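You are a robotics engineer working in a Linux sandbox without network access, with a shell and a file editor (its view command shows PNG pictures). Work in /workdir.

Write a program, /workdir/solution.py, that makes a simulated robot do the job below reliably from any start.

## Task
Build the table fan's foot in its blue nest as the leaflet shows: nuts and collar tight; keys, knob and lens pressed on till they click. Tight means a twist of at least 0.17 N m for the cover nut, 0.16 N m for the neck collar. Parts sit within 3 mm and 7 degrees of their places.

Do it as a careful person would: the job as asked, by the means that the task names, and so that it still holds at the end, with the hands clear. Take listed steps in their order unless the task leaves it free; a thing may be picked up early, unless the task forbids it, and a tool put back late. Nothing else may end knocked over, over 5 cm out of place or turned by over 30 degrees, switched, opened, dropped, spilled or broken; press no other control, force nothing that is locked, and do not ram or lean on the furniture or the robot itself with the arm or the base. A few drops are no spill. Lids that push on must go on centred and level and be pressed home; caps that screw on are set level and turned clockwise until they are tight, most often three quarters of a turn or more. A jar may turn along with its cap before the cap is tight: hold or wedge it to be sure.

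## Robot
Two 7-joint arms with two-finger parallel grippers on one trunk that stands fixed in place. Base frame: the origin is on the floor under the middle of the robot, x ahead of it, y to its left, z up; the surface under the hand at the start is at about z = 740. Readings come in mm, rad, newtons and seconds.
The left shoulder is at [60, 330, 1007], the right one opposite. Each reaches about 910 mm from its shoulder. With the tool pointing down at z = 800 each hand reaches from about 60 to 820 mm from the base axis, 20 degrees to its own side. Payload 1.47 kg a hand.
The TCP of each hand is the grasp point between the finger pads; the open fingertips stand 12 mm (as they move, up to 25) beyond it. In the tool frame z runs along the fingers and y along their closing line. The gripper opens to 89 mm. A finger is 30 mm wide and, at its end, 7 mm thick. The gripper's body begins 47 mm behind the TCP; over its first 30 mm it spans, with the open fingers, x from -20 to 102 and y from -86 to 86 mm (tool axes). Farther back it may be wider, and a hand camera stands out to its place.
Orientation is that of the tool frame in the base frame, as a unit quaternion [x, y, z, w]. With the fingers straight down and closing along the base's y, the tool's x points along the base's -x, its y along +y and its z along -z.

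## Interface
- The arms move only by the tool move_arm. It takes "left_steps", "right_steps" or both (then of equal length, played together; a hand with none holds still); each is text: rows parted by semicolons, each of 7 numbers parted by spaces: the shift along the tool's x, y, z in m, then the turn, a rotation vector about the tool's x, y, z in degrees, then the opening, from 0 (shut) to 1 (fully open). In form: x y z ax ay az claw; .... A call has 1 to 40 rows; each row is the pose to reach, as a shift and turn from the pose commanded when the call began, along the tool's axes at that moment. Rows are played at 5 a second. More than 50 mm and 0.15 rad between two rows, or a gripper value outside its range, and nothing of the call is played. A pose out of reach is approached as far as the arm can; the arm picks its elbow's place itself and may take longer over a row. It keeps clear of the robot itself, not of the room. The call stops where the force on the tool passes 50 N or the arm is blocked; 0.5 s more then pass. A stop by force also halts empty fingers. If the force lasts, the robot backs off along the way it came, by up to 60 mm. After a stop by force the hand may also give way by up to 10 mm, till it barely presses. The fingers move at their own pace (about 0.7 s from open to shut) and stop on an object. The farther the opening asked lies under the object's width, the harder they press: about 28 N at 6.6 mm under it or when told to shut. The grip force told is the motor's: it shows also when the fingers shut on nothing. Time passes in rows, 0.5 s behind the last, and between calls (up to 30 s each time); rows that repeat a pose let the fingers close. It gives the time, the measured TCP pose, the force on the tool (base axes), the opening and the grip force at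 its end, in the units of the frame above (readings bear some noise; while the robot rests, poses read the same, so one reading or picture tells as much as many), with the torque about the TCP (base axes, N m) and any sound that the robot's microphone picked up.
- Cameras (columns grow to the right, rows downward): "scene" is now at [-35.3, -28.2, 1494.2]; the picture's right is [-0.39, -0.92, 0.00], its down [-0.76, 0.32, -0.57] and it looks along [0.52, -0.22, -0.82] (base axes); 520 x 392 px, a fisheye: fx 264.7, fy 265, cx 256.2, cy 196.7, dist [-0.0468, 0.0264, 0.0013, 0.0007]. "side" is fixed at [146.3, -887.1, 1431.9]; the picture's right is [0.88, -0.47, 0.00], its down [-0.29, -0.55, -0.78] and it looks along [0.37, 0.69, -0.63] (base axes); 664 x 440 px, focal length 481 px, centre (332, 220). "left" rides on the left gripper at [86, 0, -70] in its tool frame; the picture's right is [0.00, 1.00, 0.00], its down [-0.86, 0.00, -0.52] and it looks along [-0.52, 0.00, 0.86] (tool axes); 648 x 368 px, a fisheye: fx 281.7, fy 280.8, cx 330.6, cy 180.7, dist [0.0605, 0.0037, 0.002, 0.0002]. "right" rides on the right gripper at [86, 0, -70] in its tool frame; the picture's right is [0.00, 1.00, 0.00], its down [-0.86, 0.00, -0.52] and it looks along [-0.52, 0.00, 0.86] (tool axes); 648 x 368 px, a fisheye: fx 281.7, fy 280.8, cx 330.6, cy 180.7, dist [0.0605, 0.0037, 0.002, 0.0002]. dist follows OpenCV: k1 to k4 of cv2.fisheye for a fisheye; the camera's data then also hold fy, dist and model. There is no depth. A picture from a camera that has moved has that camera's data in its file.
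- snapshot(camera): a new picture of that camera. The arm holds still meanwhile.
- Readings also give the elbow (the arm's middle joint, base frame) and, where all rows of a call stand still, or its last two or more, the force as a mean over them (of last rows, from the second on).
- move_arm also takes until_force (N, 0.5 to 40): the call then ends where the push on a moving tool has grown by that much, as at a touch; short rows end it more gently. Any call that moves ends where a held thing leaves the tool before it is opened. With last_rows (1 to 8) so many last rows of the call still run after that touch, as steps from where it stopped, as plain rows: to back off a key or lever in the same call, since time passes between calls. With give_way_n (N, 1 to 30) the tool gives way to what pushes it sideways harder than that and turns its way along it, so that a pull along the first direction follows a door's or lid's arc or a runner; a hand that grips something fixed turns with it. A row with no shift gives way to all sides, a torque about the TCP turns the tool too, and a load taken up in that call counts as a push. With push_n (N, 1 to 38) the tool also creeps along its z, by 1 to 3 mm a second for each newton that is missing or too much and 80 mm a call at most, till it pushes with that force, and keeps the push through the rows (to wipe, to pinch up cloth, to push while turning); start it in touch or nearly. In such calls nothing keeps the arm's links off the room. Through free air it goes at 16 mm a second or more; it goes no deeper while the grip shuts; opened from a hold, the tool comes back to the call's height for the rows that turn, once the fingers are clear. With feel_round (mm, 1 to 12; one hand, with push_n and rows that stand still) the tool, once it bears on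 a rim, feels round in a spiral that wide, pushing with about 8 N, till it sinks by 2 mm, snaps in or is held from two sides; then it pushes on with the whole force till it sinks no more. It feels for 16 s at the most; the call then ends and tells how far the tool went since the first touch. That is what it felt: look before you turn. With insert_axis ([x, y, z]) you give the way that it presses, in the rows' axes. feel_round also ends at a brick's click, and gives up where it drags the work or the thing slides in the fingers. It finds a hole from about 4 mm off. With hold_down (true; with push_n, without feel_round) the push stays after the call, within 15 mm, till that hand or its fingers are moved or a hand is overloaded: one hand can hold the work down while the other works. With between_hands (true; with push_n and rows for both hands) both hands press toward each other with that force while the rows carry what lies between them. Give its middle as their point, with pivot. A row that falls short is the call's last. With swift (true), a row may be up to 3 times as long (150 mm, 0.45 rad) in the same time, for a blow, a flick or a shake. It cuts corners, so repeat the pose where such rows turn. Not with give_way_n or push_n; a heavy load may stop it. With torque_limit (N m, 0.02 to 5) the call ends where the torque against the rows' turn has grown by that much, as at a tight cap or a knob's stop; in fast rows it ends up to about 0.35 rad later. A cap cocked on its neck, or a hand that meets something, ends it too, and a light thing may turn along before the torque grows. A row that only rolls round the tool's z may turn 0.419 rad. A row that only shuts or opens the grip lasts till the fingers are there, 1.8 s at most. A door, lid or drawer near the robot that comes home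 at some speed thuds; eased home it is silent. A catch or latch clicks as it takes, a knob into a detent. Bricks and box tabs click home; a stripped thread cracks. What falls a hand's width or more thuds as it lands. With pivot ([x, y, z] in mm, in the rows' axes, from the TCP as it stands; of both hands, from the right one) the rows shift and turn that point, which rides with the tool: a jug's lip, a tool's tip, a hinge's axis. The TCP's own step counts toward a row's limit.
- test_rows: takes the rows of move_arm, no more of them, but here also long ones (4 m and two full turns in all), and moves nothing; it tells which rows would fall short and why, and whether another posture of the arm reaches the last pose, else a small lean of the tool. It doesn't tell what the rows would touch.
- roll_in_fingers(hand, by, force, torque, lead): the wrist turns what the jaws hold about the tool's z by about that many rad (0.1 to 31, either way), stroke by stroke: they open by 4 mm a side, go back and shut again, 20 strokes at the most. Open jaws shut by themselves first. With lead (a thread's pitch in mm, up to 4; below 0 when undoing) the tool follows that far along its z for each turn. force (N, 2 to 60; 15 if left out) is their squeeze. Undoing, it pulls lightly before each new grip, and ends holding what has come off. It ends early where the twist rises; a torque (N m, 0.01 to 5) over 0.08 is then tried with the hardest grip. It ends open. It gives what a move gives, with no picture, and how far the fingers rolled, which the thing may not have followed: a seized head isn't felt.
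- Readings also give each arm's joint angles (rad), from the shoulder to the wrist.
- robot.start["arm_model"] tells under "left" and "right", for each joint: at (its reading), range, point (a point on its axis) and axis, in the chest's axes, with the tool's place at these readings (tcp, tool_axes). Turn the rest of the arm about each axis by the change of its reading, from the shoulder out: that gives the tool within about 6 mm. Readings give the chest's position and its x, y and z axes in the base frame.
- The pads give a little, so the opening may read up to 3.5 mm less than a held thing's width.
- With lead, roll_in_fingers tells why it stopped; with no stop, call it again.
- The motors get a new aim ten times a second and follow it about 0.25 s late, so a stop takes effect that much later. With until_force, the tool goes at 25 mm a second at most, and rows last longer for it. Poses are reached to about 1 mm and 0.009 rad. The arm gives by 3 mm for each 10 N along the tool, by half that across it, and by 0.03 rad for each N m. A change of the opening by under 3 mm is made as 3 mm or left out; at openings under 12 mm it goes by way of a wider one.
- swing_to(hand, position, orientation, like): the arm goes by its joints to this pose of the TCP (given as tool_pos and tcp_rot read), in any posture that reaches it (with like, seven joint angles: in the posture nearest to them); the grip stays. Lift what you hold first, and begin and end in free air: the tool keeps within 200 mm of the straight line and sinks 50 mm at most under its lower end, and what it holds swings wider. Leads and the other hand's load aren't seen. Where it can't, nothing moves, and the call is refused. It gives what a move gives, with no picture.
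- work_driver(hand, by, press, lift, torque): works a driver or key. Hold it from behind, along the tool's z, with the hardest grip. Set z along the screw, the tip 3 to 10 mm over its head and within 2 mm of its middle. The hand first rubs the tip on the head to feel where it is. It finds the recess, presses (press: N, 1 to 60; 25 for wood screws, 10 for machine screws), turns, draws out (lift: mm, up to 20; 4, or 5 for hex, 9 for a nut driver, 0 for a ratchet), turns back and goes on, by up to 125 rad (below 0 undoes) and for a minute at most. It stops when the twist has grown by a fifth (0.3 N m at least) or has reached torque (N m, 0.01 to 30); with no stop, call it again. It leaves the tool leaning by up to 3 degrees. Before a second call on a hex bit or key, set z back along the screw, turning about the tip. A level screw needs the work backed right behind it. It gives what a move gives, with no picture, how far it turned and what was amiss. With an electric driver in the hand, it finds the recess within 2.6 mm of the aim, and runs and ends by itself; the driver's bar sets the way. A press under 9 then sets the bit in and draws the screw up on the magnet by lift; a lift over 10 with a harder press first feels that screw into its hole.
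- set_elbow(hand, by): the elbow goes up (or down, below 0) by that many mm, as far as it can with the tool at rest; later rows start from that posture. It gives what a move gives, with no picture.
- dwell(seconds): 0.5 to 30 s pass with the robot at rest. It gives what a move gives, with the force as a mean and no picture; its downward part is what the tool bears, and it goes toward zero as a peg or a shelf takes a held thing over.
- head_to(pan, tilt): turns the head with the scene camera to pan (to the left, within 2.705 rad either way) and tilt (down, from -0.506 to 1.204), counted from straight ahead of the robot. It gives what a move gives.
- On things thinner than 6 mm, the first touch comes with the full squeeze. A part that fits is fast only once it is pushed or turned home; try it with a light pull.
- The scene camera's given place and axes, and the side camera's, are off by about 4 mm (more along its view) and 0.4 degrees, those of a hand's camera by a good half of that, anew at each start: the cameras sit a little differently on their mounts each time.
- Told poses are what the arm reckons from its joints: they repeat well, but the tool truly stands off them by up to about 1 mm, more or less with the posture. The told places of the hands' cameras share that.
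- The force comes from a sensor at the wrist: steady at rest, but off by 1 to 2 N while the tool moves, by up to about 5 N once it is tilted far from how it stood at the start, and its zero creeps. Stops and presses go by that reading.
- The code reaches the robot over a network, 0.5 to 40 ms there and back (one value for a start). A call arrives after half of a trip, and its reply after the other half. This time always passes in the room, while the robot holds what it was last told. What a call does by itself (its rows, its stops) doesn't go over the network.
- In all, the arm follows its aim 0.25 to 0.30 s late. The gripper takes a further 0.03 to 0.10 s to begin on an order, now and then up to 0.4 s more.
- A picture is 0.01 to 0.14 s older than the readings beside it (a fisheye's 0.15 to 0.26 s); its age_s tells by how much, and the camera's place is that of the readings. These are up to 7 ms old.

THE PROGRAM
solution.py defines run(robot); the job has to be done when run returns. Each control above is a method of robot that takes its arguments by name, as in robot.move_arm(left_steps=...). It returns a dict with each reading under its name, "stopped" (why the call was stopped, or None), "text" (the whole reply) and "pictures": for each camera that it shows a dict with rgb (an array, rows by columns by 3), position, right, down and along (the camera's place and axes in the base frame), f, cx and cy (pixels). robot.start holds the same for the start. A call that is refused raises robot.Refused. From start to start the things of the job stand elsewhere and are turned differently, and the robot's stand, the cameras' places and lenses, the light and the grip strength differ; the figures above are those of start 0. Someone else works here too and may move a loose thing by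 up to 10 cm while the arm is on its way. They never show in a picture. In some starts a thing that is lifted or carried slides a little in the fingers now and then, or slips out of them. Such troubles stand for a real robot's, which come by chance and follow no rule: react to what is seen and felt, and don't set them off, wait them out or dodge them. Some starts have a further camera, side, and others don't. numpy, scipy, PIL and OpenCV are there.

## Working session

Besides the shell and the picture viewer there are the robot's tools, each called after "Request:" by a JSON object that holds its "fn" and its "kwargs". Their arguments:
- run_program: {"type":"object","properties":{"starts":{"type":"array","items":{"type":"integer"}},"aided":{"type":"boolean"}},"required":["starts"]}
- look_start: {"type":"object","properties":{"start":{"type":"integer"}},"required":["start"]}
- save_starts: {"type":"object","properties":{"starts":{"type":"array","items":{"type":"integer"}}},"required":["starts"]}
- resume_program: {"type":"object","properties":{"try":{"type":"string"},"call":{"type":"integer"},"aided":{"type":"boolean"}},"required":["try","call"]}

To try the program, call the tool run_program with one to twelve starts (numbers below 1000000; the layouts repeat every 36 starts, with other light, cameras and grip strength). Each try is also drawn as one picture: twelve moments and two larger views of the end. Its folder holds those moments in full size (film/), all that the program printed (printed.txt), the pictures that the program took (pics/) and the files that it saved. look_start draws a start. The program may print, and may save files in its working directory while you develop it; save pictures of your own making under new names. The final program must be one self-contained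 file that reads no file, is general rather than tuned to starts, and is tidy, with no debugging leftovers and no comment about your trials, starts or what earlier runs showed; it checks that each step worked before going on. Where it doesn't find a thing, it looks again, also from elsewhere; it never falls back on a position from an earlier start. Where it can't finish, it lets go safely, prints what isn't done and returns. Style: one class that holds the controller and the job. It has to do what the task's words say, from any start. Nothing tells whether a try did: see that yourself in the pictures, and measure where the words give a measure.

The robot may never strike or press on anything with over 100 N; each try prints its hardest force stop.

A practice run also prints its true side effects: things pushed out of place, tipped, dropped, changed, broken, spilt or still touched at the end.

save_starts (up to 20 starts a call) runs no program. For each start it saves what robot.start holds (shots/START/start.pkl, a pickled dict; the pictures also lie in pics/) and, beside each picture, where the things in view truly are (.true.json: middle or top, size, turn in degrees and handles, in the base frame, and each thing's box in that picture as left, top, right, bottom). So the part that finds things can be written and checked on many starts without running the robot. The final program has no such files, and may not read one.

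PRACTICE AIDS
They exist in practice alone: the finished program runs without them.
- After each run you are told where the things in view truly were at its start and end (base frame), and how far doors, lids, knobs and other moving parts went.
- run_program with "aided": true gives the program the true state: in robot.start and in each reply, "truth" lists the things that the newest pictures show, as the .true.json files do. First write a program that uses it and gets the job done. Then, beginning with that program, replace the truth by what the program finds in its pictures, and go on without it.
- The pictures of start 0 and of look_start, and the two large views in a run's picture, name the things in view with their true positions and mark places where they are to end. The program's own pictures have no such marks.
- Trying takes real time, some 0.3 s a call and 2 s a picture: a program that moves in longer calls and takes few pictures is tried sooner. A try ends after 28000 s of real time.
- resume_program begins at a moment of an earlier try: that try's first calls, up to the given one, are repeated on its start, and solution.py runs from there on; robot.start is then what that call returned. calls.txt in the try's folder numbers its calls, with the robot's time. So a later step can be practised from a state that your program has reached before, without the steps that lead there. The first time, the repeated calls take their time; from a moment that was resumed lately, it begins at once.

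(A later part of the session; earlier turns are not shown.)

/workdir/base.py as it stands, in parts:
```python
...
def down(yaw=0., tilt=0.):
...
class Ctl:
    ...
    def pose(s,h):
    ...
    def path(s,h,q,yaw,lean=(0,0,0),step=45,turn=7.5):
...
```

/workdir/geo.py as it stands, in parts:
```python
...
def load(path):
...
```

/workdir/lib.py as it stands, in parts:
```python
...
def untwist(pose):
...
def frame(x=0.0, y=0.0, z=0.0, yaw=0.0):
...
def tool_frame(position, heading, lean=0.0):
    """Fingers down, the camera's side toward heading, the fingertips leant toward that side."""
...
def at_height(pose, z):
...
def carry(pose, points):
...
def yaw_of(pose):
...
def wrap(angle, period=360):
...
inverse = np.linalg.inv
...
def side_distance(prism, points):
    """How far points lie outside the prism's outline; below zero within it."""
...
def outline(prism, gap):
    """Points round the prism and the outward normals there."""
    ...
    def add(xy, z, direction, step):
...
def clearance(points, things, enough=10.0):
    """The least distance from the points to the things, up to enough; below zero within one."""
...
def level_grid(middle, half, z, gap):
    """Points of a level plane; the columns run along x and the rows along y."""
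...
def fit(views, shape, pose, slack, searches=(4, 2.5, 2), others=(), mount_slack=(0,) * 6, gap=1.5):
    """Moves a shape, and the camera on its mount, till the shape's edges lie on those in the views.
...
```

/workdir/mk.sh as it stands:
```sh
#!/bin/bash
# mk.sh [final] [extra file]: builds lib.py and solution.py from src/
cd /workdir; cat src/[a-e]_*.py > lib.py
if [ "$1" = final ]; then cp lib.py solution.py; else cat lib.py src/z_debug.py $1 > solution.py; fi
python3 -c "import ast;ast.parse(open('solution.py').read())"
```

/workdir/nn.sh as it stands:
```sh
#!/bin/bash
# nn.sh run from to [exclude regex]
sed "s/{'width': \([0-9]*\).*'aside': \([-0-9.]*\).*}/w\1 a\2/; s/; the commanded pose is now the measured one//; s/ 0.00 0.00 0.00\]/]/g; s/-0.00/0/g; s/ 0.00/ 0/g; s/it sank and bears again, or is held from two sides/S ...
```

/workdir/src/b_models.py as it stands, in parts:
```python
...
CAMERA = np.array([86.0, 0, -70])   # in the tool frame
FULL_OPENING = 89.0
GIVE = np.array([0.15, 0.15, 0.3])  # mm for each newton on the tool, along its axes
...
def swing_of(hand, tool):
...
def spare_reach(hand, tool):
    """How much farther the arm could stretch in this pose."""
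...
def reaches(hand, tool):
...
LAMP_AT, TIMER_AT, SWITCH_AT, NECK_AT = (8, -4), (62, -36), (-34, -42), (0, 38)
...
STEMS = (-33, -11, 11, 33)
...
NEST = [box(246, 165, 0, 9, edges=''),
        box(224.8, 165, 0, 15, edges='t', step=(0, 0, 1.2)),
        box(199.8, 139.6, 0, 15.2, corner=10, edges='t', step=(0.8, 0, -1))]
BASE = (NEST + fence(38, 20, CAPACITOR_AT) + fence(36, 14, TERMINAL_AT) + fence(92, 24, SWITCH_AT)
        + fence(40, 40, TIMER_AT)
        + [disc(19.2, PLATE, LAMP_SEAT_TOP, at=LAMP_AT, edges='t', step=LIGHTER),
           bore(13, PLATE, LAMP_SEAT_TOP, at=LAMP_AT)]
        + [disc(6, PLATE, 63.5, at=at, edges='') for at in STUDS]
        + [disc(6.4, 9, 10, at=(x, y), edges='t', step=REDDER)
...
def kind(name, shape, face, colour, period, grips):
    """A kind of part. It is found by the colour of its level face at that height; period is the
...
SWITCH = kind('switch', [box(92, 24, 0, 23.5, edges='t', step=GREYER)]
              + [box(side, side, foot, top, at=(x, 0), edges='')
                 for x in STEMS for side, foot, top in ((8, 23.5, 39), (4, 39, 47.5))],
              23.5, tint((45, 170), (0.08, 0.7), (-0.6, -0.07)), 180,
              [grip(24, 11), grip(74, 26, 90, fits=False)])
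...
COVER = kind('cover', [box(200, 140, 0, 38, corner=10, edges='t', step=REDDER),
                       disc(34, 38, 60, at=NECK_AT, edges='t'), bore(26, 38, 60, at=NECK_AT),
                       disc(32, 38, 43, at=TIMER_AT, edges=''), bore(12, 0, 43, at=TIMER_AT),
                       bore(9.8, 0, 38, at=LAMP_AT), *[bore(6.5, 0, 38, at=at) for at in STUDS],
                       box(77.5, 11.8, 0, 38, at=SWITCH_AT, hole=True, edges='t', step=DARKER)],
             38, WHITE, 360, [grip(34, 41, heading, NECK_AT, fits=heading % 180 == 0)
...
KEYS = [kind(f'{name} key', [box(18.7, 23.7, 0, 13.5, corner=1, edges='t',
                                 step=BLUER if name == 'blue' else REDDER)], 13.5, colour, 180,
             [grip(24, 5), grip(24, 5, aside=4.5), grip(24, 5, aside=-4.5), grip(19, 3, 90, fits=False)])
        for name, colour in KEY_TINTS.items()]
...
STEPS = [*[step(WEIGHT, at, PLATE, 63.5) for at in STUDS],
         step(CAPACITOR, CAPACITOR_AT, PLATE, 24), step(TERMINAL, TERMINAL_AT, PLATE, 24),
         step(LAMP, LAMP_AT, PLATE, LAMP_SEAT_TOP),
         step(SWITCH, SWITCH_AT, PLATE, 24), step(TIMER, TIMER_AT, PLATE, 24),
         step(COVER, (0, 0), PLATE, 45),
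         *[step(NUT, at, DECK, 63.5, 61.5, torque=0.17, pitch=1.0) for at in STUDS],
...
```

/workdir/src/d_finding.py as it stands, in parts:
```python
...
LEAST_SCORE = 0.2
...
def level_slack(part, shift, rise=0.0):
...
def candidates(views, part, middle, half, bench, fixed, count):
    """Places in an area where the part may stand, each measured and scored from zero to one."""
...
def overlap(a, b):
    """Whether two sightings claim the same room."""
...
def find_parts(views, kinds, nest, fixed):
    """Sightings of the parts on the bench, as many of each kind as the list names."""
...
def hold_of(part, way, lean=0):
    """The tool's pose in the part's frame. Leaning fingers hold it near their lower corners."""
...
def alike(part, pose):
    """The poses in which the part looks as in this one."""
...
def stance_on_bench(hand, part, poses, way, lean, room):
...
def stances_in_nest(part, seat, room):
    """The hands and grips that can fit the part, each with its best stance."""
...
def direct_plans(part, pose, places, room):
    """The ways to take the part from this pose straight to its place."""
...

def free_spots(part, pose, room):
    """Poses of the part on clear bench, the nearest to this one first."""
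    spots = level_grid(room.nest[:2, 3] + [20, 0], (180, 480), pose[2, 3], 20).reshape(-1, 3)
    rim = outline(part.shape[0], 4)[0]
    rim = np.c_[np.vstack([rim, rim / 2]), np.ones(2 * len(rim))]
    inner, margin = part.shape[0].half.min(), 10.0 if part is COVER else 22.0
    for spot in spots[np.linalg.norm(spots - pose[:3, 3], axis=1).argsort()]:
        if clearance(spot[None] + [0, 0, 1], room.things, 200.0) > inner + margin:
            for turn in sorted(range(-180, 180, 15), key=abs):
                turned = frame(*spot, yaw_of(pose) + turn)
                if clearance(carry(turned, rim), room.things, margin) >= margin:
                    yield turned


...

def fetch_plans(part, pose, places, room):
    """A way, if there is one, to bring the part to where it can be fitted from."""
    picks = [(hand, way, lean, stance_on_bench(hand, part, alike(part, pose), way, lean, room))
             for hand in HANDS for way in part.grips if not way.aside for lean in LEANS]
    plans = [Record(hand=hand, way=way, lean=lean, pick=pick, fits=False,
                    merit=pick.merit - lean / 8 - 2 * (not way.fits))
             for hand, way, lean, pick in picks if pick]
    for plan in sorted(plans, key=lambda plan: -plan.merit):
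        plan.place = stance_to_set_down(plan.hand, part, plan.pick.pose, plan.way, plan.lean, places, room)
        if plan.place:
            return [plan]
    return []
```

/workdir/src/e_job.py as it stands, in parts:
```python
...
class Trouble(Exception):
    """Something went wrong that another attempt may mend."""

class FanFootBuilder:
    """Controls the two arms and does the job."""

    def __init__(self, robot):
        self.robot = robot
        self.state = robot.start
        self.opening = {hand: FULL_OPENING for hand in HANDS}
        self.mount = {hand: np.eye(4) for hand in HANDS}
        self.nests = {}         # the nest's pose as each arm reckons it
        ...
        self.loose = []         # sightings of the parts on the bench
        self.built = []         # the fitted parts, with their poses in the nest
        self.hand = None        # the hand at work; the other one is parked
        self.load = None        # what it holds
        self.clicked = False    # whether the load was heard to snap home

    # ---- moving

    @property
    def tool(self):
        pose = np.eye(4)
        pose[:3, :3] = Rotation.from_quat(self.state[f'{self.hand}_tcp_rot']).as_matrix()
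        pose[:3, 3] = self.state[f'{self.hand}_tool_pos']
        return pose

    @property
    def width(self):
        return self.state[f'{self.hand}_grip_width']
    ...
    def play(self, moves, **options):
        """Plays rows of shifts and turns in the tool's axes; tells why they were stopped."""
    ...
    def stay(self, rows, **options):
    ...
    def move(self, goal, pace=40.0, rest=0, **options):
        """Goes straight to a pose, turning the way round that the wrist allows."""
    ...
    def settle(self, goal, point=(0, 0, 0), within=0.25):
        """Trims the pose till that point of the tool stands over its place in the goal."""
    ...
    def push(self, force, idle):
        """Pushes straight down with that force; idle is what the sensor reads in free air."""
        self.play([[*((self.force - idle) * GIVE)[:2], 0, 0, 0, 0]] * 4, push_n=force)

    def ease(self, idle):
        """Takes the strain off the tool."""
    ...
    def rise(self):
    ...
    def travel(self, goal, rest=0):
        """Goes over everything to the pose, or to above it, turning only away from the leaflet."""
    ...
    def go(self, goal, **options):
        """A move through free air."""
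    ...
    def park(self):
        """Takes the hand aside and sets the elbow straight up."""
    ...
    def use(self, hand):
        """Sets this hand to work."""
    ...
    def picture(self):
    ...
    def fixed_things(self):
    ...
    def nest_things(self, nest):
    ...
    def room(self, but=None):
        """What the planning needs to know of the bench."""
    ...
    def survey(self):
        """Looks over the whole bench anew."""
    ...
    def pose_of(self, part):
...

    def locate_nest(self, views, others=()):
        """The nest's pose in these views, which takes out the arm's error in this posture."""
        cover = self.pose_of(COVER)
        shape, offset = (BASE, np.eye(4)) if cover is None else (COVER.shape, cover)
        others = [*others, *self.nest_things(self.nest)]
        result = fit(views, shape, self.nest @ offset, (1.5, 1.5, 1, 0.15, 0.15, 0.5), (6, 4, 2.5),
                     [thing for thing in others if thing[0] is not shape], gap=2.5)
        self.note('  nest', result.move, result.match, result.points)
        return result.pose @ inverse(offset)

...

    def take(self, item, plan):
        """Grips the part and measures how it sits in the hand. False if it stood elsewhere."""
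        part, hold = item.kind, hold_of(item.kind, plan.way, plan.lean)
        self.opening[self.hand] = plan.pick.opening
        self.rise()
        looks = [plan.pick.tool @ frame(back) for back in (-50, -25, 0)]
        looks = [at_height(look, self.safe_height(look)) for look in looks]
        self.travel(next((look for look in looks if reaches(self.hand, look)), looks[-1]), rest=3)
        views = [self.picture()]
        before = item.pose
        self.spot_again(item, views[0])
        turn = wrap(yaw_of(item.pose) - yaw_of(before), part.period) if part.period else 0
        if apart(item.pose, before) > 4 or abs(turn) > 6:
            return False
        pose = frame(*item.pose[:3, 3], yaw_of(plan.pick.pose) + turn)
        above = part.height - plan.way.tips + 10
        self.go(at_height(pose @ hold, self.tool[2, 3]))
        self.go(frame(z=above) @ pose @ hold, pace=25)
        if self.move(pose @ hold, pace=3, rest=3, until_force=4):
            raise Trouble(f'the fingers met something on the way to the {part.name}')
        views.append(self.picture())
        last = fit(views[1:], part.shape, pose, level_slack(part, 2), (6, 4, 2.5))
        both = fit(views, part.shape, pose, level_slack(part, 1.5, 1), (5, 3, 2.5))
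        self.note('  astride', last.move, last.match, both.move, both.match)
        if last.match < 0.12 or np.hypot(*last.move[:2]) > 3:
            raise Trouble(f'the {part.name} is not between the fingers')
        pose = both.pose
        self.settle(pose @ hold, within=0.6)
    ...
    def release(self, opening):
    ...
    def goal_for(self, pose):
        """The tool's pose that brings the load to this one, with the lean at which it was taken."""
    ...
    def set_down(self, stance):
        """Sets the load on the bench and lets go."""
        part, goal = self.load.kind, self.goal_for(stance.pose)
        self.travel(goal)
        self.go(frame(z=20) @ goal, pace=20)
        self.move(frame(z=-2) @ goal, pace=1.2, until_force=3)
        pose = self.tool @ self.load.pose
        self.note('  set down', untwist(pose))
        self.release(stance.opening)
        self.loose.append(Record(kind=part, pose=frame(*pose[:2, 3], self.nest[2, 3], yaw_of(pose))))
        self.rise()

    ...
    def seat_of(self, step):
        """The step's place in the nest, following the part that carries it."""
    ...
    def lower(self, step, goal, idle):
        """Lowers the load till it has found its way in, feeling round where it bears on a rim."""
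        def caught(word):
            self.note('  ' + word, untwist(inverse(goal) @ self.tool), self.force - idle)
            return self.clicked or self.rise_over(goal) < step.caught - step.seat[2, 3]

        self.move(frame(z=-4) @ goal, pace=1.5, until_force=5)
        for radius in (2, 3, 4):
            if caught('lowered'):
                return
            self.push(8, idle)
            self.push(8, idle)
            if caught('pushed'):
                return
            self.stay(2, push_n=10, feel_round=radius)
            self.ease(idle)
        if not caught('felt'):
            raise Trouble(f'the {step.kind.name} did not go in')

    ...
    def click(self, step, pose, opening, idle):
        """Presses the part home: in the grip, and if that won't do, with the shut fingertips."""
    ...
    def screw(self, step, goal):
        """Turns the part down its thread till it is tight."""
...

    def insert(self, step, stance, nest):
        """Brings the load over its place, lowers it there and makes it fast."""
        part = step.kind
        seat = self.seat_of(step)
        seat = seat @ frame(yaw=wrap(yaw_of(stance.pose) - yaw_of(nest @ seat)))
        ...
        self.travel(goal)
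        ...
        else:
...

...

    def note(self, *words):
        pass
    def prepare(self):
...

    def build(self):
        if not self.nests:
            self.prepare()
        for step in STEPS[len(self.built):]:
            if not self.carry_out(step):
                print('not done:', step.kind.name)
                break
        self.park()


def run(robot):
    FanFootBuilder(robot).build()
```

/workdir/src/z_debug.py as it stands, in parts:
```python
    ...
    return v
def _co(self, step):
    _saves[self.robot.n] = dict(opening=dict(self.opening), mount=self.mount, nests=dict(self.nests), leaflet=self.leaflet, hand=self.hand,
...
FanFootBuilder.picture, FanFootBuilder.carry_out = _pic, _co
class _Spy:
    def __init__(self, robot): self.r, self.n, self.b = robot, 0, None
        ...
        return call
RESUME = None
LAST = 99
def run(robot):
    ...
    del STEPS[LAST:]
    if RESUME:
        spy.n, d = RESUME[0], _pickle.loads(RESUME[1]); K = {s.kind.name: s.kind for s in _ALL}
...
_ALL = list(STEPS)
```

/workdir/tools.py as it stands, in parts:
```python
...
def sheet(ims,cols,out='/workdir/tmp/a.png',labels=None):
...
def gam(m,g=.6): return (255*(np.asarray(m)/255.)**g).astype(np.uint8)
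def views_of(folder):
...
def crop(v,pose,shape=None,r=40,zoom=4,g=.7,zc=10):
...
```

```bash
cd /workdir && for r in 012_start2 012_start12; do ./nn.sh $r 0 99999 'seen\|astride\|  nest\|gripped\|in hand\|SANK' 150 | awk '/cover/{p=1} p' | cut -c8-; echo; done
```

```text
#149 cover right w34 a0 0 True [586.3 -358.1 739.9 0 0 85.1] 10.22
#172   lowered [-1.05 0.01 -10.25 -0.08 -0.24 0.34] [-2.50 -1.58 0.41]
#174   pushed [-0.45 -0.59 -4.55 -0.08 -0.08 0.34] [1.91 3.70 -9.20]
#175     >> went: [0.1, 0.7, -1.6]
#177   lowered [-0.55 -0.09 -2.75 0.24 0.24 0.01] [0.00 0.20 -1.80]
#179   pushed [-1.25 -0.69 -2.95 0.32 0.16 -0.15] [-0.69 -0.92 -5.40]
#180     >> went: [-0.4, -1.6, -0.8]
#181   lowered [0.45 0.11 -2.35 0.16 -1.30 0.01] [-0.46 -0.09 0.41]
#183   pushed [0.05 -0.89 -2.05 0.16 -1.30 -0.15] [0.37 0.49 -7.01]
#184     >> went: [-1.1, -0.1, -2.1]
#188   felt [-0.05 0.31 0.15 0.32 -1.62 1.31] [-2.45 -0.74 -2.32]
#199   inspected [1.04 -0.04 0.26 0 0 -0.01] 0.85 1121
#199 red key right w24 a0 0 True [357.1 -49.3 739.9 0 0 34.7] 10.99
#222   lowered [1.24 -0.72 -1.15 -0.16 0.16 0.10] [2.90 0.29 -1.09]
#225   press 8.00 826.30 [-0.69 -2.56 -9.11] False
#226     >> heard: snap
#226   press 13.33 825.30 [-2.21 -3.26 -12.91] True
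#231   clicked True {'stopped': None, 'time_s': 374.2, 'head pan, tilt': [02, 0.948], 'pictures': {}}
#237   inspected [0.92 0.18 -1.00 0 0 0.21] 0.52 108
#237 white key left w24 a-4.5 0 True [558.5 183.0 739.9 0 0 72.2] 4.09
#261   lowered [0.24 -0.22 -7.61 -0.08 0.08 -0.24] [0.30 0.30 -0.60]
#263   pushed [0.33 -0.42 -7.51 0.32 0 -0.16] [-0.19 1.45 -8.81]
#264     >> went: [0.3, 1.0, -0.1]
#267   lowered [-2.67 -0.78 -7.21 0.32 0 0.17] [0.50 0.19 -0.10]
#269   pushed [-2.37 -0.39 -0.51 0.32 0 0.17] [-2.25 3.59 -8.22]
#273   press 8.00 826.20 [-1.88 1.66 -7.61] False
#274     >> heard: snap
#274   press 13.33 825.20 [-3.84 5.50 -14.22] True
#279   clicked True {'stopped': None, 'time_s': 451.2, 'head pan, tilt': [02, 0.948], 'pictures': {}}
#285   inspected [-1.53 -0.88 0.58 0 0 -0.39] 0.67 108
#285 yellow key right w24 a-4.5 0 True [460.8 -304.5 739.9 0 0 82.3] 9.52
#307   lowered [-0.58 -0.11 -1.80 -0.24 0.08 -0.01] [0.20 0.20 -0.70]
#308   press 8.00 827.20 [2.83 1.04 -8.30] False
#309     >> heard: snap
#309   press 13.33 826.20 [3.63 2.62 -13.71] True
#313   clicked True {'stopped': None, 'time_s': 495.0, 'head pan, tilt': [02, 0.948], 'pictures': {}}
#319   inspected [-0.16 -0.74 1.50 0 0 -0.61] 0.72 108
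#319 blue key right w24 a4.5 0 True [488.6 228.6 739.9 0 0 92.9] 10.73
#339   lowered [0.32 0.64 -6.98 0.08 0.08 -0.43] [0.30 0.10 -0.30]
#341   pushed [0.72 1.14 -6.88 -0.08 0.24 -0.43] [-0.76 -0.90 -7.20]
#342     >> went: [-1.2, 1.6, -7.7]
#342     >> heard: snap
#342   lowered [2.12 -0.36 0.72 0.16 0 -0.43] [-0.30 -0.11 -1.00]
#343   clicked True {'stopped': None, 'time_s': 539.5, 'head pan, tilt': [02, 0.948], 'pictures': {}}
#349   inspected [2.47 0.34 -0.22 0 0 1.08] 0.62 108
#349 lens right w15 a0 0 True [643.8 1.77 739.9] 10.73
#371   lowered [0.26 -0.70 -1.20 -0.08 0.22 0.10] [0.29 -0.03 -1.00]
#372   press 8.00 823.10 [-0.74 0.39 -8.00] False
#373   press 13.33 823.10 [-1.26 0.11 -12.81] False
#374   press 18.67 822.90 [-2.46 0.67 -18.82] False
#375   press 24.00 821.90 [-3.73 0.69 -23.65] False
#388   press 8.00 832.60 [-0.68 -0.05 -7.70] False
#389   press 13.00 832.50 [-1.59 -0.09 -12.81] False
#390   press 18.00 832.30 [-2.27 0.40 -17.72] False
#391   press 23.00 832.00 [-3.60 0.25 -22.24] False
#392     >> heard: snap
#392   press 28.00 831.10 [-5.81 0.63 -27.98] True
#396   clicked True {'stopped': None, 'time_s': 605.3, 'head pan, tilt': [02, 0.948], 'pictures': {}}
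#402   inspected [1.06 0.26 1.24] 0.58 119
#402 knob right w28 a0 0 True [674.9 -86.8 739.9] 9.60
#425   lowered [1.07 -0.02 -1.01 -0.19 -0.17 -0.03] [0.24 -0.20 -0.80]
#426   press 8.00 830.60 [-0.73 -0.53 -7.10] False
#427   press 13.33 830.40 [-3.22 -0.21 -12.90] False
#428   press 18.67 830.20 [-4.13 -0.45 -17.72] False
#429   press 24.00 828.80 [-5.78 0.37 -23.34] False
#442   press 8.00 842.10 [-2.17 0.58 -9.00] False
#443   press 13.00 842.10 [-3.20 -0.03 -12.41] False
#444   press 18.00 842.00 [-5.05 0.65 -17.81] False
#445   press 23.00 841.90 [-5.31 0.31 -23.04] False
#446     >> heard: snap
#446   press 28.00 840.70 [-7.05 0.78 -27.15] True
#450   clicked True {'stopped': None, 'time_s': 675.8, 'head pan, tilt': [02, 0.948], 'pictures': {}}
#456   inspected [-1.11 0.77 2.15] 0.13 112

#166 cover right w34 a0 0 True [670.1 -237.3 740.2 0 0 -89.9] 10.04
#190   lowered [-0.30 -0.41 0.18 0 0 -0.05] [-0.20 0.21 -2.10]
#197   inspected [0.12 0.19 0.02 0 0 0.03] 0.82 1095
#197 red key right w24 a-4.5 0 True [648.6 -68.9 740.2 0 0 138.6] 10.38
#217   lowered [0.05 0.03 -8.23 -0.16 0 0.01] [-0.10 -0.30 -0.40]
#219   pushed [0.65 0.43 -8.13 -0.32 0.16 0.17] [-1.28 -0.44 -8.70]
#220     >> went: [-1.5, 1.6, -7.9]
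#220   lowered [2.24 -1.09 -0.03 0 0.32 0.01] [-0.10 -0.20 -0.60]
#221   press 8.00 824.90 [-3.59 -2.45 -8.62] False
#222   press 13.33 824.90 [-4.05 -2.12 -14.03] False
#223   press 18.67 824.90 [-6.33 -3.62 -20.15] False
#224   press 24.00 824.80 [-6.11 -3.80 -24.35] False
#237   press 8.00 833.20 [-1.11 -0.79 -8.90] False
#238   press 13.00 833.10 [-3.52 -1.72 -13.80] False
#239   press 18.00 833.10 [-4.38 -2.80 -19.42] False
#240   press 23.00 833.00 [-3.80 -2.53 -23.13] False
#241   press 28.00 832.90 [-5.87 -2.79 -29.06] False
#242   press 33.00 832.80 [-6.06 -3.46 -33.1] False
#243   press 38.00 832.70 [-6.61 -3.38 -38.6] False
#247   clicked False {'stopped': None, 'time_s': 375.8, 'head pan, tilt': [0.0, 0.951], 'pictures': {}}
#253   inspected [0.34 1.47 -1.36 0 0 0.31] 0.53 108
#253 white key right w24 a4.5 0 True [504.9 -117.9 740.2 0 0 34.0] 10.77
#274   lowered [0.68 -0.09 0.22 0.08 0.24 0.12] [2.40 -0.13 -0.99]
#277   press 8.00 825.00 [-2.91 -3.27 -10.01] False
#278   press 13.33 824.80 [-3.44 -3.70 -14.24] False
#279   press 18.67 824.80 [-4.32 -4.97 -20.15] False
#280   press 24.00 824.70 [-4.70 -4.98 -25.58] False
#293   press 8.00 833.20 [-1.08 0.23 -9.00] False
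#294   press 13.00 833.10 [-3.19 -0.79 -13.61] False
#295   press 18.00 833.00 [-3.96 -2.15 -19.42] False
#296   press 23.00 832.90 [-3.77 -1.91 -23.24] False
#297   press 28.00 833.00 [-6.58 -4.08 -29.59] False
#298   press 33.00 832.90 [-6.61 -4.11 -33.3] False
#299   press 38.00 832.80 [-7.77 -5.82 -39.2] False
#303   clicked False {'stopped': None, 'time_s': 453.5, 'head pan, tilt': [0.0, 0.951], 'pictures': {}}
#309   inspected [1.50 0.89 0.12 0 0 -0.07] 0.75 108
#309 yellow key left w24 a-4.5 0 True [390.4 66.4 740.2 0 0 138.3] 10.80
#331   lowered [-0.30 -0.08 -7.12 -0.16 0 -0.04] [0.10 0.60 -0.60]
#333   pushed [0.10 -0.68 -6.82 0 0 -0.04] [-0.40 1.20 -7.10]
#334     >> went: [0.5, -0.3, -0.2]
#337   lowered [1.20 0.13 -6.82 0 0 0.20] [0.10 0.30 -0.80]
#339   pushed [1.20 -0.47 -6.62 0.32 0 0.28] [0.20 -0.23 -6.49]
#340     >> went: [-1.0, 4.8, -8.0]
#340   lowered [-3.60 0.52 1.18 -0.08 0.24 0.12] [0.80 0.50 -1.20]
#341   press 8.00 824.80 [-1.49 3.61 -9.00] False
#342   press 13.33 824.80 [-2.60 4.20 -14.10] False
#343   press 18.67 824.60 [-2.59 5.96 -19.41] False
#344   press 24.00 824.60 [-3.40 6.63 -24.92] False
#357   press 8.00 833.80 [-0.68 2.05 -9.11] False
#358   press 13.00 833.70 [-1.75 2.60 -14.12] False
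#359   press 18.00 833.70 [-2.96 3.85 -17.94] False
#360   press 23.00 833.70 [-3.40 5.28 -25.08] False
#361   press 28.00 833.60 [-4.62 5.98 -30.1] False
#362   press 33.00 833.50 [-4.42 6.00 -34.5] False
#363   press 38.00 833.40 [-4.15 6.46 -39.2] False
#367   clicked False {'stopped': None, 'time_s': 558.4, 'head pan, tilt': [0.0, 0.951], 'pictures': {}}
#373   inspected [-1.18 -0.36 0.18 0 0 0.30] 0.70 108
#373 blue key right w24 a4.5 0 True [451.1 -144.4 740.2 0 0 56.6] 10.80
#391   lowered [0.79 0.61 0.42 0.32 -0.16 0.06] [0.80 -0.11 -0.91]
#392   press 8.00 825.20 [-0.29 -1.01 -7.80] False
#393   press 13.33 825.10 [-2.37 -2.99 -14.61] False
#394   press 18.67 825.10 [-2.43 -3.17 -18.92] False
#395   press 24.00 825.00 [-4.71 -5.05 -23.93] False
#407   press 8.00 833.30 [-2.18 -1.37 -9.21] False
#408   press 13.00 833.20 [-3.57 -2.66 -12.92] False
#409   press 18.00 833.10 [-3.93 -3.46 -18.54] False
#410   press 23.00 833.10 [-5.78 -3.99 -23.07] False
#411   press 28.00 833.00 [-6.56 -5.76 -29.12] False
#412   press 33.00 832.90 [-6.23 -5.74 -33.0] False
#413   press 38.00 832.90 [-7.07 -5.95 -38.6] False
#417   clicked False {'stopped': None, 'time_s': 626.3, 'head pan, tilt': [0.0, 0.951], 'pictures': {}}
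#423   inspected [1.11 -0.63 0.66 0 0 1.60] 0.70 108
#423 lens right w15 a0 0 True [390.0 166.5 740.2] 10.98
#443   lowered [1.16 -0.56 -1.62 0.08 0.14 0.03] [-0.06 0.31 -1.10]
#444   press 8.00 822.80 [-1.15 0.31 -8.41] False
#445   press 13.33 822.40 [-1.59 0.25 -13.52] False
#446     >> heard: snap
#446   press 18.67 821.90 [-3.78 1.19 -18.74] True
#451   clicked True {'stopped': None, 'time_s': 668.1, 'head pan, tilt': [0.0, 0.951], 'pictures': {}}
#457   inspected [-0.51 -0.89 1.51] 0.44 118
#457 knob right w28 a0 0 True [395.1 117.5 740.2] 11.00
#480   lowered [0.67 0.64 -0.09 -0.14 -0.29 -0.30] [-0.21 0.09 -0.70]
#481   press 8.00 829.90 [-1.52 -0.32 -7.80] False
#482   press 13.33 829.90 [-4.92 -0.28 -13.60] False
#483   press 18.67 829.80 [-7.19 -1.15 -20.01] False
#484   press 24.00 829.70 [-7.52 -1.22 -24.04] False
#497   press 8.00 841.60 [-2.24 0.08 -7.91] False
#498   press 13.00 841.50 [-4.53 0.03 -12.70] False
#499   press 18.00 841.40 [-5.54 -0.13 -19.02] False
#500   press 23.00 841.30 [-6.58 0.46 -23.43] False
#501     >> heard: snap
#501   press 28.00 840.20 [-7.78 -0.42 -27.04] True
#505   clicked True {'stopped': None, 'time_s': 736.5, 'head pan, tilt': [0.0, 0.951], 'pictures': {}}
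#511   inspected [-1.62 0.32 1.45] 0.11 112
```

```bash
cd /workdir
cat > tmp/x3.py <<'EOF'

def _build(self):
    self.prepare()
    it = next(i for i in self.loose if i.kind is SWITCH)
    self.use('left')
    self.opening['left'] = 89
    for k in range(4):
        heading = yaw_of(it.pose) + 90 * k
        for out, up, lean in ((85, 125, 0), (0, 140, -25)):
            tool = tool_frame((0, 0, 0), heading, lean)
            eye = carry(frame(*it.pose[:3, 3], heading), [out + (25 if k % 2 == 0 and out else 0), 0, up + 35])
            tool[:3, 3] = eye - carry(tool, CAMERA)
            if abs(swing_of('left', tool)) < 170:
                self.travel(tool); self.go(tool, rest=3); self.picture()
    item, plan = self.plan(STEPS[5])
    self.take(item, plan)
    self.rise()
    self.travel(tool_frame((420, 150, 1000), 0))
    for lean in (40, 85):
        self.go(tool_frame((420, 60, 1040), 180 - 90, lean), rest=3)
    held = self.tool @ self.load.pose
    self.note('held', untwist(held))
    self.hand, load, self.load = 'right', self.load, None
    self.robot.snapshot(camera='scene')
    self.hand, self.load = 'left', load
    self.go(tool_frame((420, 150, 1000), 0))
    self.set_down(plan.pick)
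FanFootBuilder.build = _build
EOF
./mk.sh tmp/x3.py
```

```text
(no output)
```

Request:
{"fn": "run_program", "kwargs": {"starts": [2]}}

```text
start 2: the program ran to its end; ended at 182 s after 111 calls; force stops 0; side effects: none; picture: runs/013_start2/film.png
truly, at the start (base frame, mm): iron weight middle [390.0, 356.0, 750.0], turned 91.0 degrees; iron weight middle [617.0, 187.0, 750.0], turned 177.0 degrees; run capacitor middle [531.0, 427.0, 756.0], turned -162.0 degrees; terminal block middle [352.0, -100.0, 749.0], turned -36.0 degrees; speed switch middle [440.0, 278.0, 764.0], turned -167.0 degrees; clockwork timer middle [687.0, 314.0, 766.0], turned 9.0 degrees; pilot lamp middle [410.0, 197.0, 763.0], turned 90.0 degrees; top cover middle [587.0, -358.0, 770.0], turned 85.0 degrees; trim ring middle [426.0, -442.0, 744.0], turned -62.0 degrees; neck tube middle [425.0, -259.0, 775.0], turned 177.0 degrees; cover nut middle [466.0, 185.0, 746.0], turned -22.0 degrees; cover nut middle [587.0, 496.0, 746.0], turned -45.0 degrees; piano key middle [356.0, -48.0, 747.0], turned 35.0 degrees; piano key middle [559.0, 183.0, 747.0], turned -108.0 degrees; piano key middle [461.0, -304.0, 747.0], turned -98.0 degrees; piano key middle [489.0, 229.0, 747.0], turned -87.0 degrees
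truly, at the end (base frame, mm): iron weight middle [390.0, 356.0, 750.0], turned 91.0 degrees; iron weight middle [617.0, 187.0, 750.0], turned 177.0 degrees; run capacitor middle [531.0, 427.0, 756.0], turned -162.0 degrees; terminal block middle [352.0, -100.0, 749.0], turned -36.0 degrees; speed switch middle [441.0, 278.0, 764.0], turned -166.0 degrees; clockwork timer middle [687.0, 314.0, 766.0], turned 9.0 degrees; pilot lamp middle [410.0, 197.0, 763.0], turned 90.0 degrees; top cover middle [587.0, -358.0, 770.0], turned 85.0 degrees; trim ring middle [426.0, -442.0, 744.0], turned -62.0 degrees; neck tube middle [425.0, -259.0, 775.0], turned 177.0 degrees; cover nut middle [466.0, 185.0, 746.0], turned -22.0 degrees; cover nut middle [587.0, 496.0, 746.0], turned -45.0 degrees; piano key middle [356.0, -48.0, 747.0], turned 35.0 degrees; piano key middle [559.0, 183.0, 747.0], turned -108.0 degrees; piano key middle [461.0, -304.0, 747.0], turned -98.0 degrees; piano key middle [489.0, 229.0, 747.0], turned -87.0 degrees
built 0 real 159 cpu 18
```

```bash
cd /workdir && cat > tmp/y4.py <<'EOF'
import sys; sys.path.insert(0,'/workdir')
from tools import *; from lib import *
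V,D=views_of('runs/013_start2'); ims=[];L=[]
p=frame(440,278,740,-167)
for v in V:
    if v.where[0]=='_build':
        ims.append(crop(v,p,None,107,2,.55,20)); L.append(str(carry(inverse(p),v.pose[:3,3]).round()))
f=sorted(glob.glob('runs/013_start2/pics/*scene.png'))[-1]
ims.append(cv2.resize(gam(np.array(Image.open(f).convert('RGB'))[70:284,150:364],.7),(428,428)))
sheet(ims,3,labels=L+['scene'])
EOF
python3 tmp/y4.py
```

```text
(no output)
```

View /workdir/tmp/a.png

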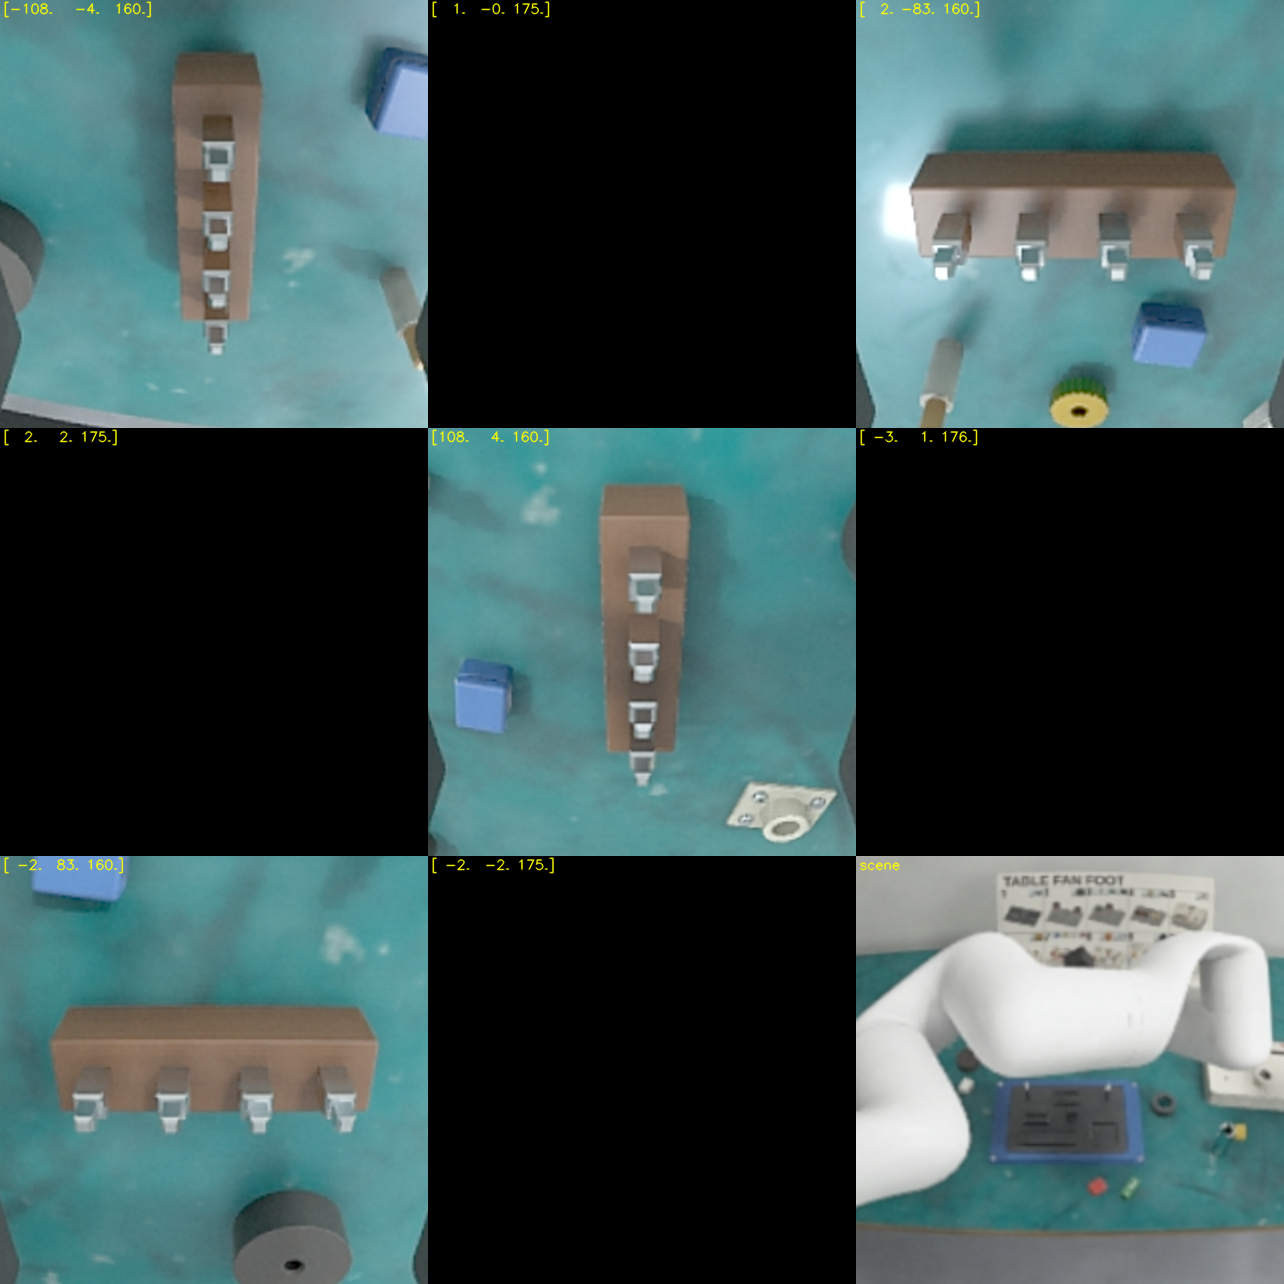

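```bash
cd /workdir
python3 - <<'EOF'
p='src/b_models.py'; s=open(p).read()
s+='''
# The switch looks the same both ways round, but each stem has a catch only for its own key. The
# first key is tried on the stem at the other end: if it meets its catch there, the switch is turned.
KEY_TRIAL = step(KEYS[0], np.add(SWITCH_AT, (STEMS[-1], 0)), 55, 63.5, on=SWITCH)
FREE_SINKING = 7.5                  # a key sinks farther than this on a stem that is not its own
'''
open(p,'w').write(s)

p='src/d_finding.py'; s=open(p).read()
a=s.index("def free_spots"); b=s.index("def fetch_plans")
s=s[:a]+'''def turning_plans(part, pose, places, room):
    """The ways to lift the part out of its place and put it back the other way round."""
    picks = [stance_on_bench(hand, part, [min(alike(part, pose), key=lambda p: p[:3, 0] @ place.pose[:3, 0])],
                             way, 0, room) for hand, way, place in places]
    return [Record(hand=hand, way=way, lean=0, pick=pick, place=place, fits=True, merit=pick.merit)
            for (hand, way, place), pick in zip(places, picks) if pick]


def stance_to_set_down(hand, part, pose, way, lean, places, room):
    """A stance that leaves the part on clear bench near the pose, within reach of a hand that can
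    fit it."""
    spots = level_grid(room.nest[:2, 3] + [20, 0], (180, 480), room.nest[2, 3], 20).reshape(-1, 3)
    rim = outline(part.shape[0], 4)[0]
    rim = np.c_[np.vstack([rim, rim / 2]), np.ones(2 * len(rim))]
    inner, margin = part.shape[0].half.min(), 10.0 if part is COVER else 22.0
    hold, holds = hold_of(part, way, lean), [hold_of(part, entry[1]) for entry in places]
    for spot in spots[np.linalg.norm(spots - pose[:3, 3], axis=1).argsort()]:
        if clearance(spot[None] + [0, 0, 1], room.things, 200.0) < inner + margin:
            continue
        for turn in sorted(range(-180, 180, 15), key=abs):
            turned = frame(*spot, yaw_of(pose) + turn)
            lifted = at_height(turned, room.ceiling)
            handy = [entry for entry, other in zip(places, holds)
                     if spare_reach(entry[0], lifted @ other) > 22]
            if (handy and reaches(hand, lifted @ hold)
                    and clearance(carry(turned, rim), room.things, margin) >= margin):
                stance = stance_on_bench(hand, part, [turned], way, lean, room)
                if stance and direct_plans(part, turned, handy, room):
                    return stance
    return None


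'''+s[b:]
open(p,'w').write(s)

p='src/e_job.py'; s=open(p).read()
s=s.replace('''class FanFootBuilder:''','''class Impasse(Exception):
    """The job cannot be finished."""


class FanFootBuilder:''')
s=s.replace('''        self.play([[*((self.force - idle) * GIVE)[:2], 0, 0, 0, 0]] * 4, push_n=force)
''','''        self.stay(5, push_n=force, give_way_n=2)
''')
s=s.replace('''    @property
    def ceiling(self):''','''    def touch(self, goal, pace):
        """Goes down toward the pose till the lightest touch; gives the tool's height there."""
        for _ in range(4):
            before = self.tool[2, 3]
            if not self.move(goal, pace=pace, until_force=2) or before - self.tool[2, 3] < 0.4:
                break
        return self.tool[2, 3]

    @property
    def ceiling(self):''')
a=s.index("    def locate_nest"); b=s.index("    def take(")
s=s[:a]+'''    def locate_nest(self, views, others=(), by=None):
        """The nest's pose in these views, which takes out the arm's error in this posture.

        It is told by the cover once that is on, else by the fitted part given, else by the base.
        """
        by = by if self.pose_of(COVER) is None else COVER
        shape, offset = (BASE, np.eye(4)) if by is None else (by.shape, self.pose_of(by))
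        others = [*others, *self.nest_things(self.nest)]
        result = fit(views, shape, self.nest @ offset, (1.5, 1.5, 1, 0.15, 0.15, 0.5), (6, 4, 2.5),
                     [thing for thing in others if thing[0] is not shape], gap=2.5)
        self.note('  nest', result.move, result.match, result.points)
        return result.pose @ inverse(offset)

    def in_nest(self, pose):
        return side_distance(NEST[0], carry(inverse(self.nest), pose[:3, 3])) < 0

    def spot_again(self, item, view):
        """Finds a part anew from close by; it may have been moved."""
        searches = ([(12, item.pose[2, 3], [], 1)] if self.in_nest(item.pose) else
                    [(half, self.nest[2, 3], self.fixed_things(), count) for half, count in ((12, 1), (130, 4))])
        for half, *more in searches:
            for seen in candidates([view], item.kind, item.pose[:2, 3], (half, half), *more):
                self.note('  seen', untwist(inverse(item.pose) @ seen.pose), seen.match, seen.score)
                if seen.score > LEAST_SCORE and not any(
                        overlap(seen, other) for other in self.loose if other is not item):
                    item.pose = seen.pose
                    return
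        self.loose = [other for other in self.loose if other is not item]
        raise Trouble(f'the {item.kind.name} is not where it was')

    # ---- taking and setting down

    def plan(self, step):
        """Chooses the part, hand and grip for a step, or a way to fetch the part nearer first."""
        part = step.kind
        if not any(item.kind is part for item in self.loose):
            self.survey()
        items = [item for item in self.loose if item.kind is part]
        seat = self.nest @ self.seat_of(step)
        turning = part is SWITCH and items and self.in_nest(items[0].pose)
        for planner in (turning_plans if turning else direct_plans, fetch_plans):
            plans = [(item, plan) for item, room in zip(items, map(self.room, items))
                     for plan in planner(part, item.pose, stances_in_nest(part, seat, room), room)]
            if plans:
                return max(plans, key=lambda entry: entry[1].merit + 0.5 * (entry[1].hand == self.hand))
        self.loose = [item for item in self.loose if item.kind is not part]
        raise Trouble(f'no {part.name} was found within reach')

'''+s[b:]
s=s.replace('''        turn = wrap(yaw_of(item.pose) - yaw_of(before), part.period) if part.period else 0
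''','''        turn = wrap(yaw_of(item.pose) - yaw_of(plan.pick.pose), part.period) if part.period else 0
''')
s=s.replace('''        self.go(frame(z=above) @ pose @ hold, pace=25)
        if self.move(pose @ hold, pace=3, rest=3, until_force=4):
''','''        if (self.move(frame(z=above) @ pose @ hold, pace=5, until_force=5)
                or self.move(pose @ hold, pace=3, rest=3, until_force=4)):
''')
s=s.replace('''        self.go(frame(z=20) @ goal, pace=20)
        self.move(frame(z=-2) @ goal, pace=1.2, until_force=3)
''','''        if not self.move(frame(z=10) @ goal, pace=5, until_force=4):
            self.move(frame(z=-2) @ goal, pace=1.2, until_force=3)
''')
s=s.replace("self.loose.append(Record(kind=part, pose=frame(*pose[:2, 3], self.nest[2, 3], yaw_of(pose))))","self.loose.append(Record(kind=part, pose=frame(*pose[:2, 3], stance.pose[2, 3], yaw_of(pose))))")
s=s.replace("for radius in (2, 3, 4):","for radius in (3, 4, 5):")
a=s.index("    def insert"); b=s.index("    def note(")
s=s[:a]+'''    def bring_over(self, step, stance, nest):
        """Holds the load just over its place. Gives that place, and the tool's pose for it."""
        part = step.kind
        seat = self.seat_of(step)
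        seat = seat @ frame(yaw=wrap(yaw_of(stance.pose) - yaw_of(nest @ seat)))
        over = frame(z=step.entry - step.seat[2, 3] + 8)
        goal = self.goal_for(nest @ seat)
        self.travel(goal)
        self.go(frame(z=15) @ over @ goal, pace=20)
        self.go(over @ goal, pace=4, rest=3, until_force=5)
        view = self.picture()
        now = fit([view], part.shape, self.tool @ self.load.pose, (1.5, 1.5, 0, 0, 0, 2 * bool(part.period)), (5, 3, 2.5))
        self.note('  in hand', self.width, now.move, now.match)
        if part is not COVER:
            nest = self.locate_nest([view], [(part.shape, self.tool @ self.load.pose)], step.on)
        goal = self.goal_for(nest @ seat)
        self.settle(over @ goal, self.load.pose[:3, 3])
        return nest @ seat, goal

    def try_key(self, step, plan, nest):
        """Rests the key on a stem, too lightly for it to click, and puts it back on the bench.
        Tells whether it slid all the way down."""
        goal = self.bring_over(step, plan.place, nest)[1]
        goal = frame(z=step.entry - step.seat[2, 3]) @ goal
        self.go(frame(z=4) @ goal @ frame(y=5), pace=3)
        top = self.touch(frame(z=-3) @ goal @ frame(y=5), 0.6)
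        spots = [(x, y) for x in np.arange(-3, 4) * 0.7 for y in np.arange(-2, 3) * 0.7]
        for spot in sorted(spots, key=lambda spot: np.hypot(spot[0], 1.3 * spot[1])):
            start = at_height(goal, top + 2) @ frame(*spot)
            self.go(at_height(self.tool, top + 2), pace=2)
            self.settle(start, self.load.pose[:3, 3])
            self.move(frame(z=-6) @ self.tool, pace=1, until_force=2)
            self.note('  tried', spot, untwist(inverse(goal) @ self.tool), top - self.tool[2, 3], self.force)
            if top - self.tool[2, 3] > 1:
                sinking = top - self.touch(at_height(self.tool, top - 10), 0.3)
                self.note('  sinking', sinking, self.force, self.clicked)
                if sinking > 4.5:
                    self.move(at_height(self.tool, top + 3), pace=2)
                    self.set_down(plan.pick)
                    return sinking > FREE_SINKING
        raise Trouble('the key did not go onto the stem')

    def assemble(self, step, plan, nest):
        """Lowers the load into its place and makes it fast."""
        seat, goal = self.bring_over(step, plan.place, nest)
        idle, self.clicked = self.force, False
        self.lower(step, goal, idle)
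        self.ease(idle)
        if step.clicks:
            self.click(step, seat, plan.place.opening, idle)
        else:
            if step.torque:
                self.screw(step, goal)
            self.release(plan.place.opening)
        self.inspect(step, nest)

    def inspect(self, step, nest):
        """Measures the part in its place."""
        part, seat = step.kind, self.seat_of(step)
        self.rise()
        self.opening[self.hand] = FULL_OPENING
        self.go(self.tool, rest=3)
        views = [self.picture()]
        self.go(self.tool @ frame(-70), rest=3)
        views.append(self.picture())
        if part is not COVER:
            nest = self.locate_nest(views, [(part.shape, nest @ seat)])
        result = fit(views, part.shape, nest @ seat, level_slack(part, 1.5, 2), (6, 4, 2.5), self.nest_things(nest))
        self.note('  inspected', result.move, result.match, result.points)
        pose = inverse(nest) @ result.pose
        self.built.append(Record(kind=part, pose=frame(*pose[:2, 3], step.seat[2, 3], yaw_of(pose))))

    def carry_out(self, step, action):
        """Takes the step's part and does the action with it, trying anew after any trouble."""
        for _ in range(8):
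            try:
                item, plan = self.plan(step)
                self.note(step.kind.name, plan.hand, vars(plan.way), plan.lean, plan.fits, untwist(item.pose), plan.merit)
                self.use(plan.hand)
                nest = self.nest
                if step.kind is COVER and plan.fits:
                    self.opening[self.hand] = FULL_OPENING
                    self.travel(plan.place.tool, rest=3)
                    nest = self.locate_nest([self.picture()])
                if self.take(item, plan):
                    if plan.fits:
                        return action(step, plan, nest)
                    self.set_down(plan.place)
            except Trouble as trouble:
                print(trouble)
                self.note('TROUBLE', trouble)
                self.picture()
                self.rise()
                if self.load:
                    self.set_down(plan.pick)
        raise Impasse(f'the {step.kind.name} could not be fitted')

    def set_switch_right(self, step):
        """Turns the fitted switch round till its stems suit the keys."""
        for _ in range(4):
            if self.carry_out(KEY_TRIAL, self.try_key):
                return
            self.loose.append(Record(kind=SWITCH, pose=self.nest @ self.built.pop().pose))
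            self.carry_out(step, self.assemble)
        raise Impasse('the keys do not suit the switch either way round')

'''+s[b:]
a=s.index("    def build("); b=s.index("def run(")
s=s[:a]+'''    def build(self):
        try:
            self.prepare()
            for step in STEPS:
                self.carry_out(step, self.assemble)
                if step.kind is SWITCH:
                    self.set_switch_right(step)
        except Impasse as impasse:
            print(impasse)
            print('Not done:', ', '.join(step.kind.name for step in STEPS[len(self.built):]))
        self.park()


'''+s[b:]
open(p,'w').write(s)

p='src/z_debug.py'; s=open(p).read()
a=s.index("def _co("); b=s.index("class _Spy")
s=s[:a]+"FanFootBuilder.picture = _pic\n"+s[b:]
a=s.index("    if RESUME:"); b=s.index("    try:")
s=s[:a]+s[b:]
s=s.replace("RESUME = None\n","")
open(p,'w').write(s)
EOF
cat > tmp/x4.py <<'EOF'

STEPS[:] = [_ALL[i] for i in (0, 3, 4, 5, 6, 7, 10, 13, 15, 16)]
def _take_stock(self, views):
    self.loose = find_parts(views, [s.kind for s in _ALL], self.nest, self.fixed_things())[0]
FanFootBuilder.take_stock = _take_stock
EOF
./mk.sh tmp/x4.py; cat t9.py
```

```text
# offline planning on the detected layouts
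from tools import *; from lib import *
import sys,time
K=kinds()
for s in map(int,sys.argv[1:]):
    D=pickle.load(open(f'tmp/found{s}.pkl','rb'))
    b=FanFootBuilder(Record(start={})); b.nests={h:D['nest'] for h in HANDS}; b.leaflet=D['leaflet']; b.hand='left'
    b.loose=[Record(kind=K[n],pose=p) for n,p in D['parts']]; out=[]; t0=time.time(); worst=0
    b.survey=lambda:None
    for st in STEPS:
        for k in range(3):
            t=time.time()
            try: item,p=b.plan(st)
            except Trouble as e: out.append('FAIL '+str(e)); break
            worst=max(worst,time.time()-t); b.hand=p.hand
            if p.fits:
                b.loose=[i for i in b.loose if i is not item]; out.append(f'{st.kind.name[:4]}:{p.hand[0]}{p.pick.merit:.0f}/{p.place.merit:.0f}'); break
            out.append(f'<{p.hand[0]}{p.lean},w{p.way.width},m{p.pick.merit:.0f},d{apart(item.pose,p.place.pose):.0f}>'); item.pose=p.place.pose
        b.built.append(Record(kind=st.kind,pose=st.seat))
    print(s,D['nest'][:2,3].round(),f't{time.time()-t0:.0f}/{worst:.1f}',' '.join(out),flush=True)
```

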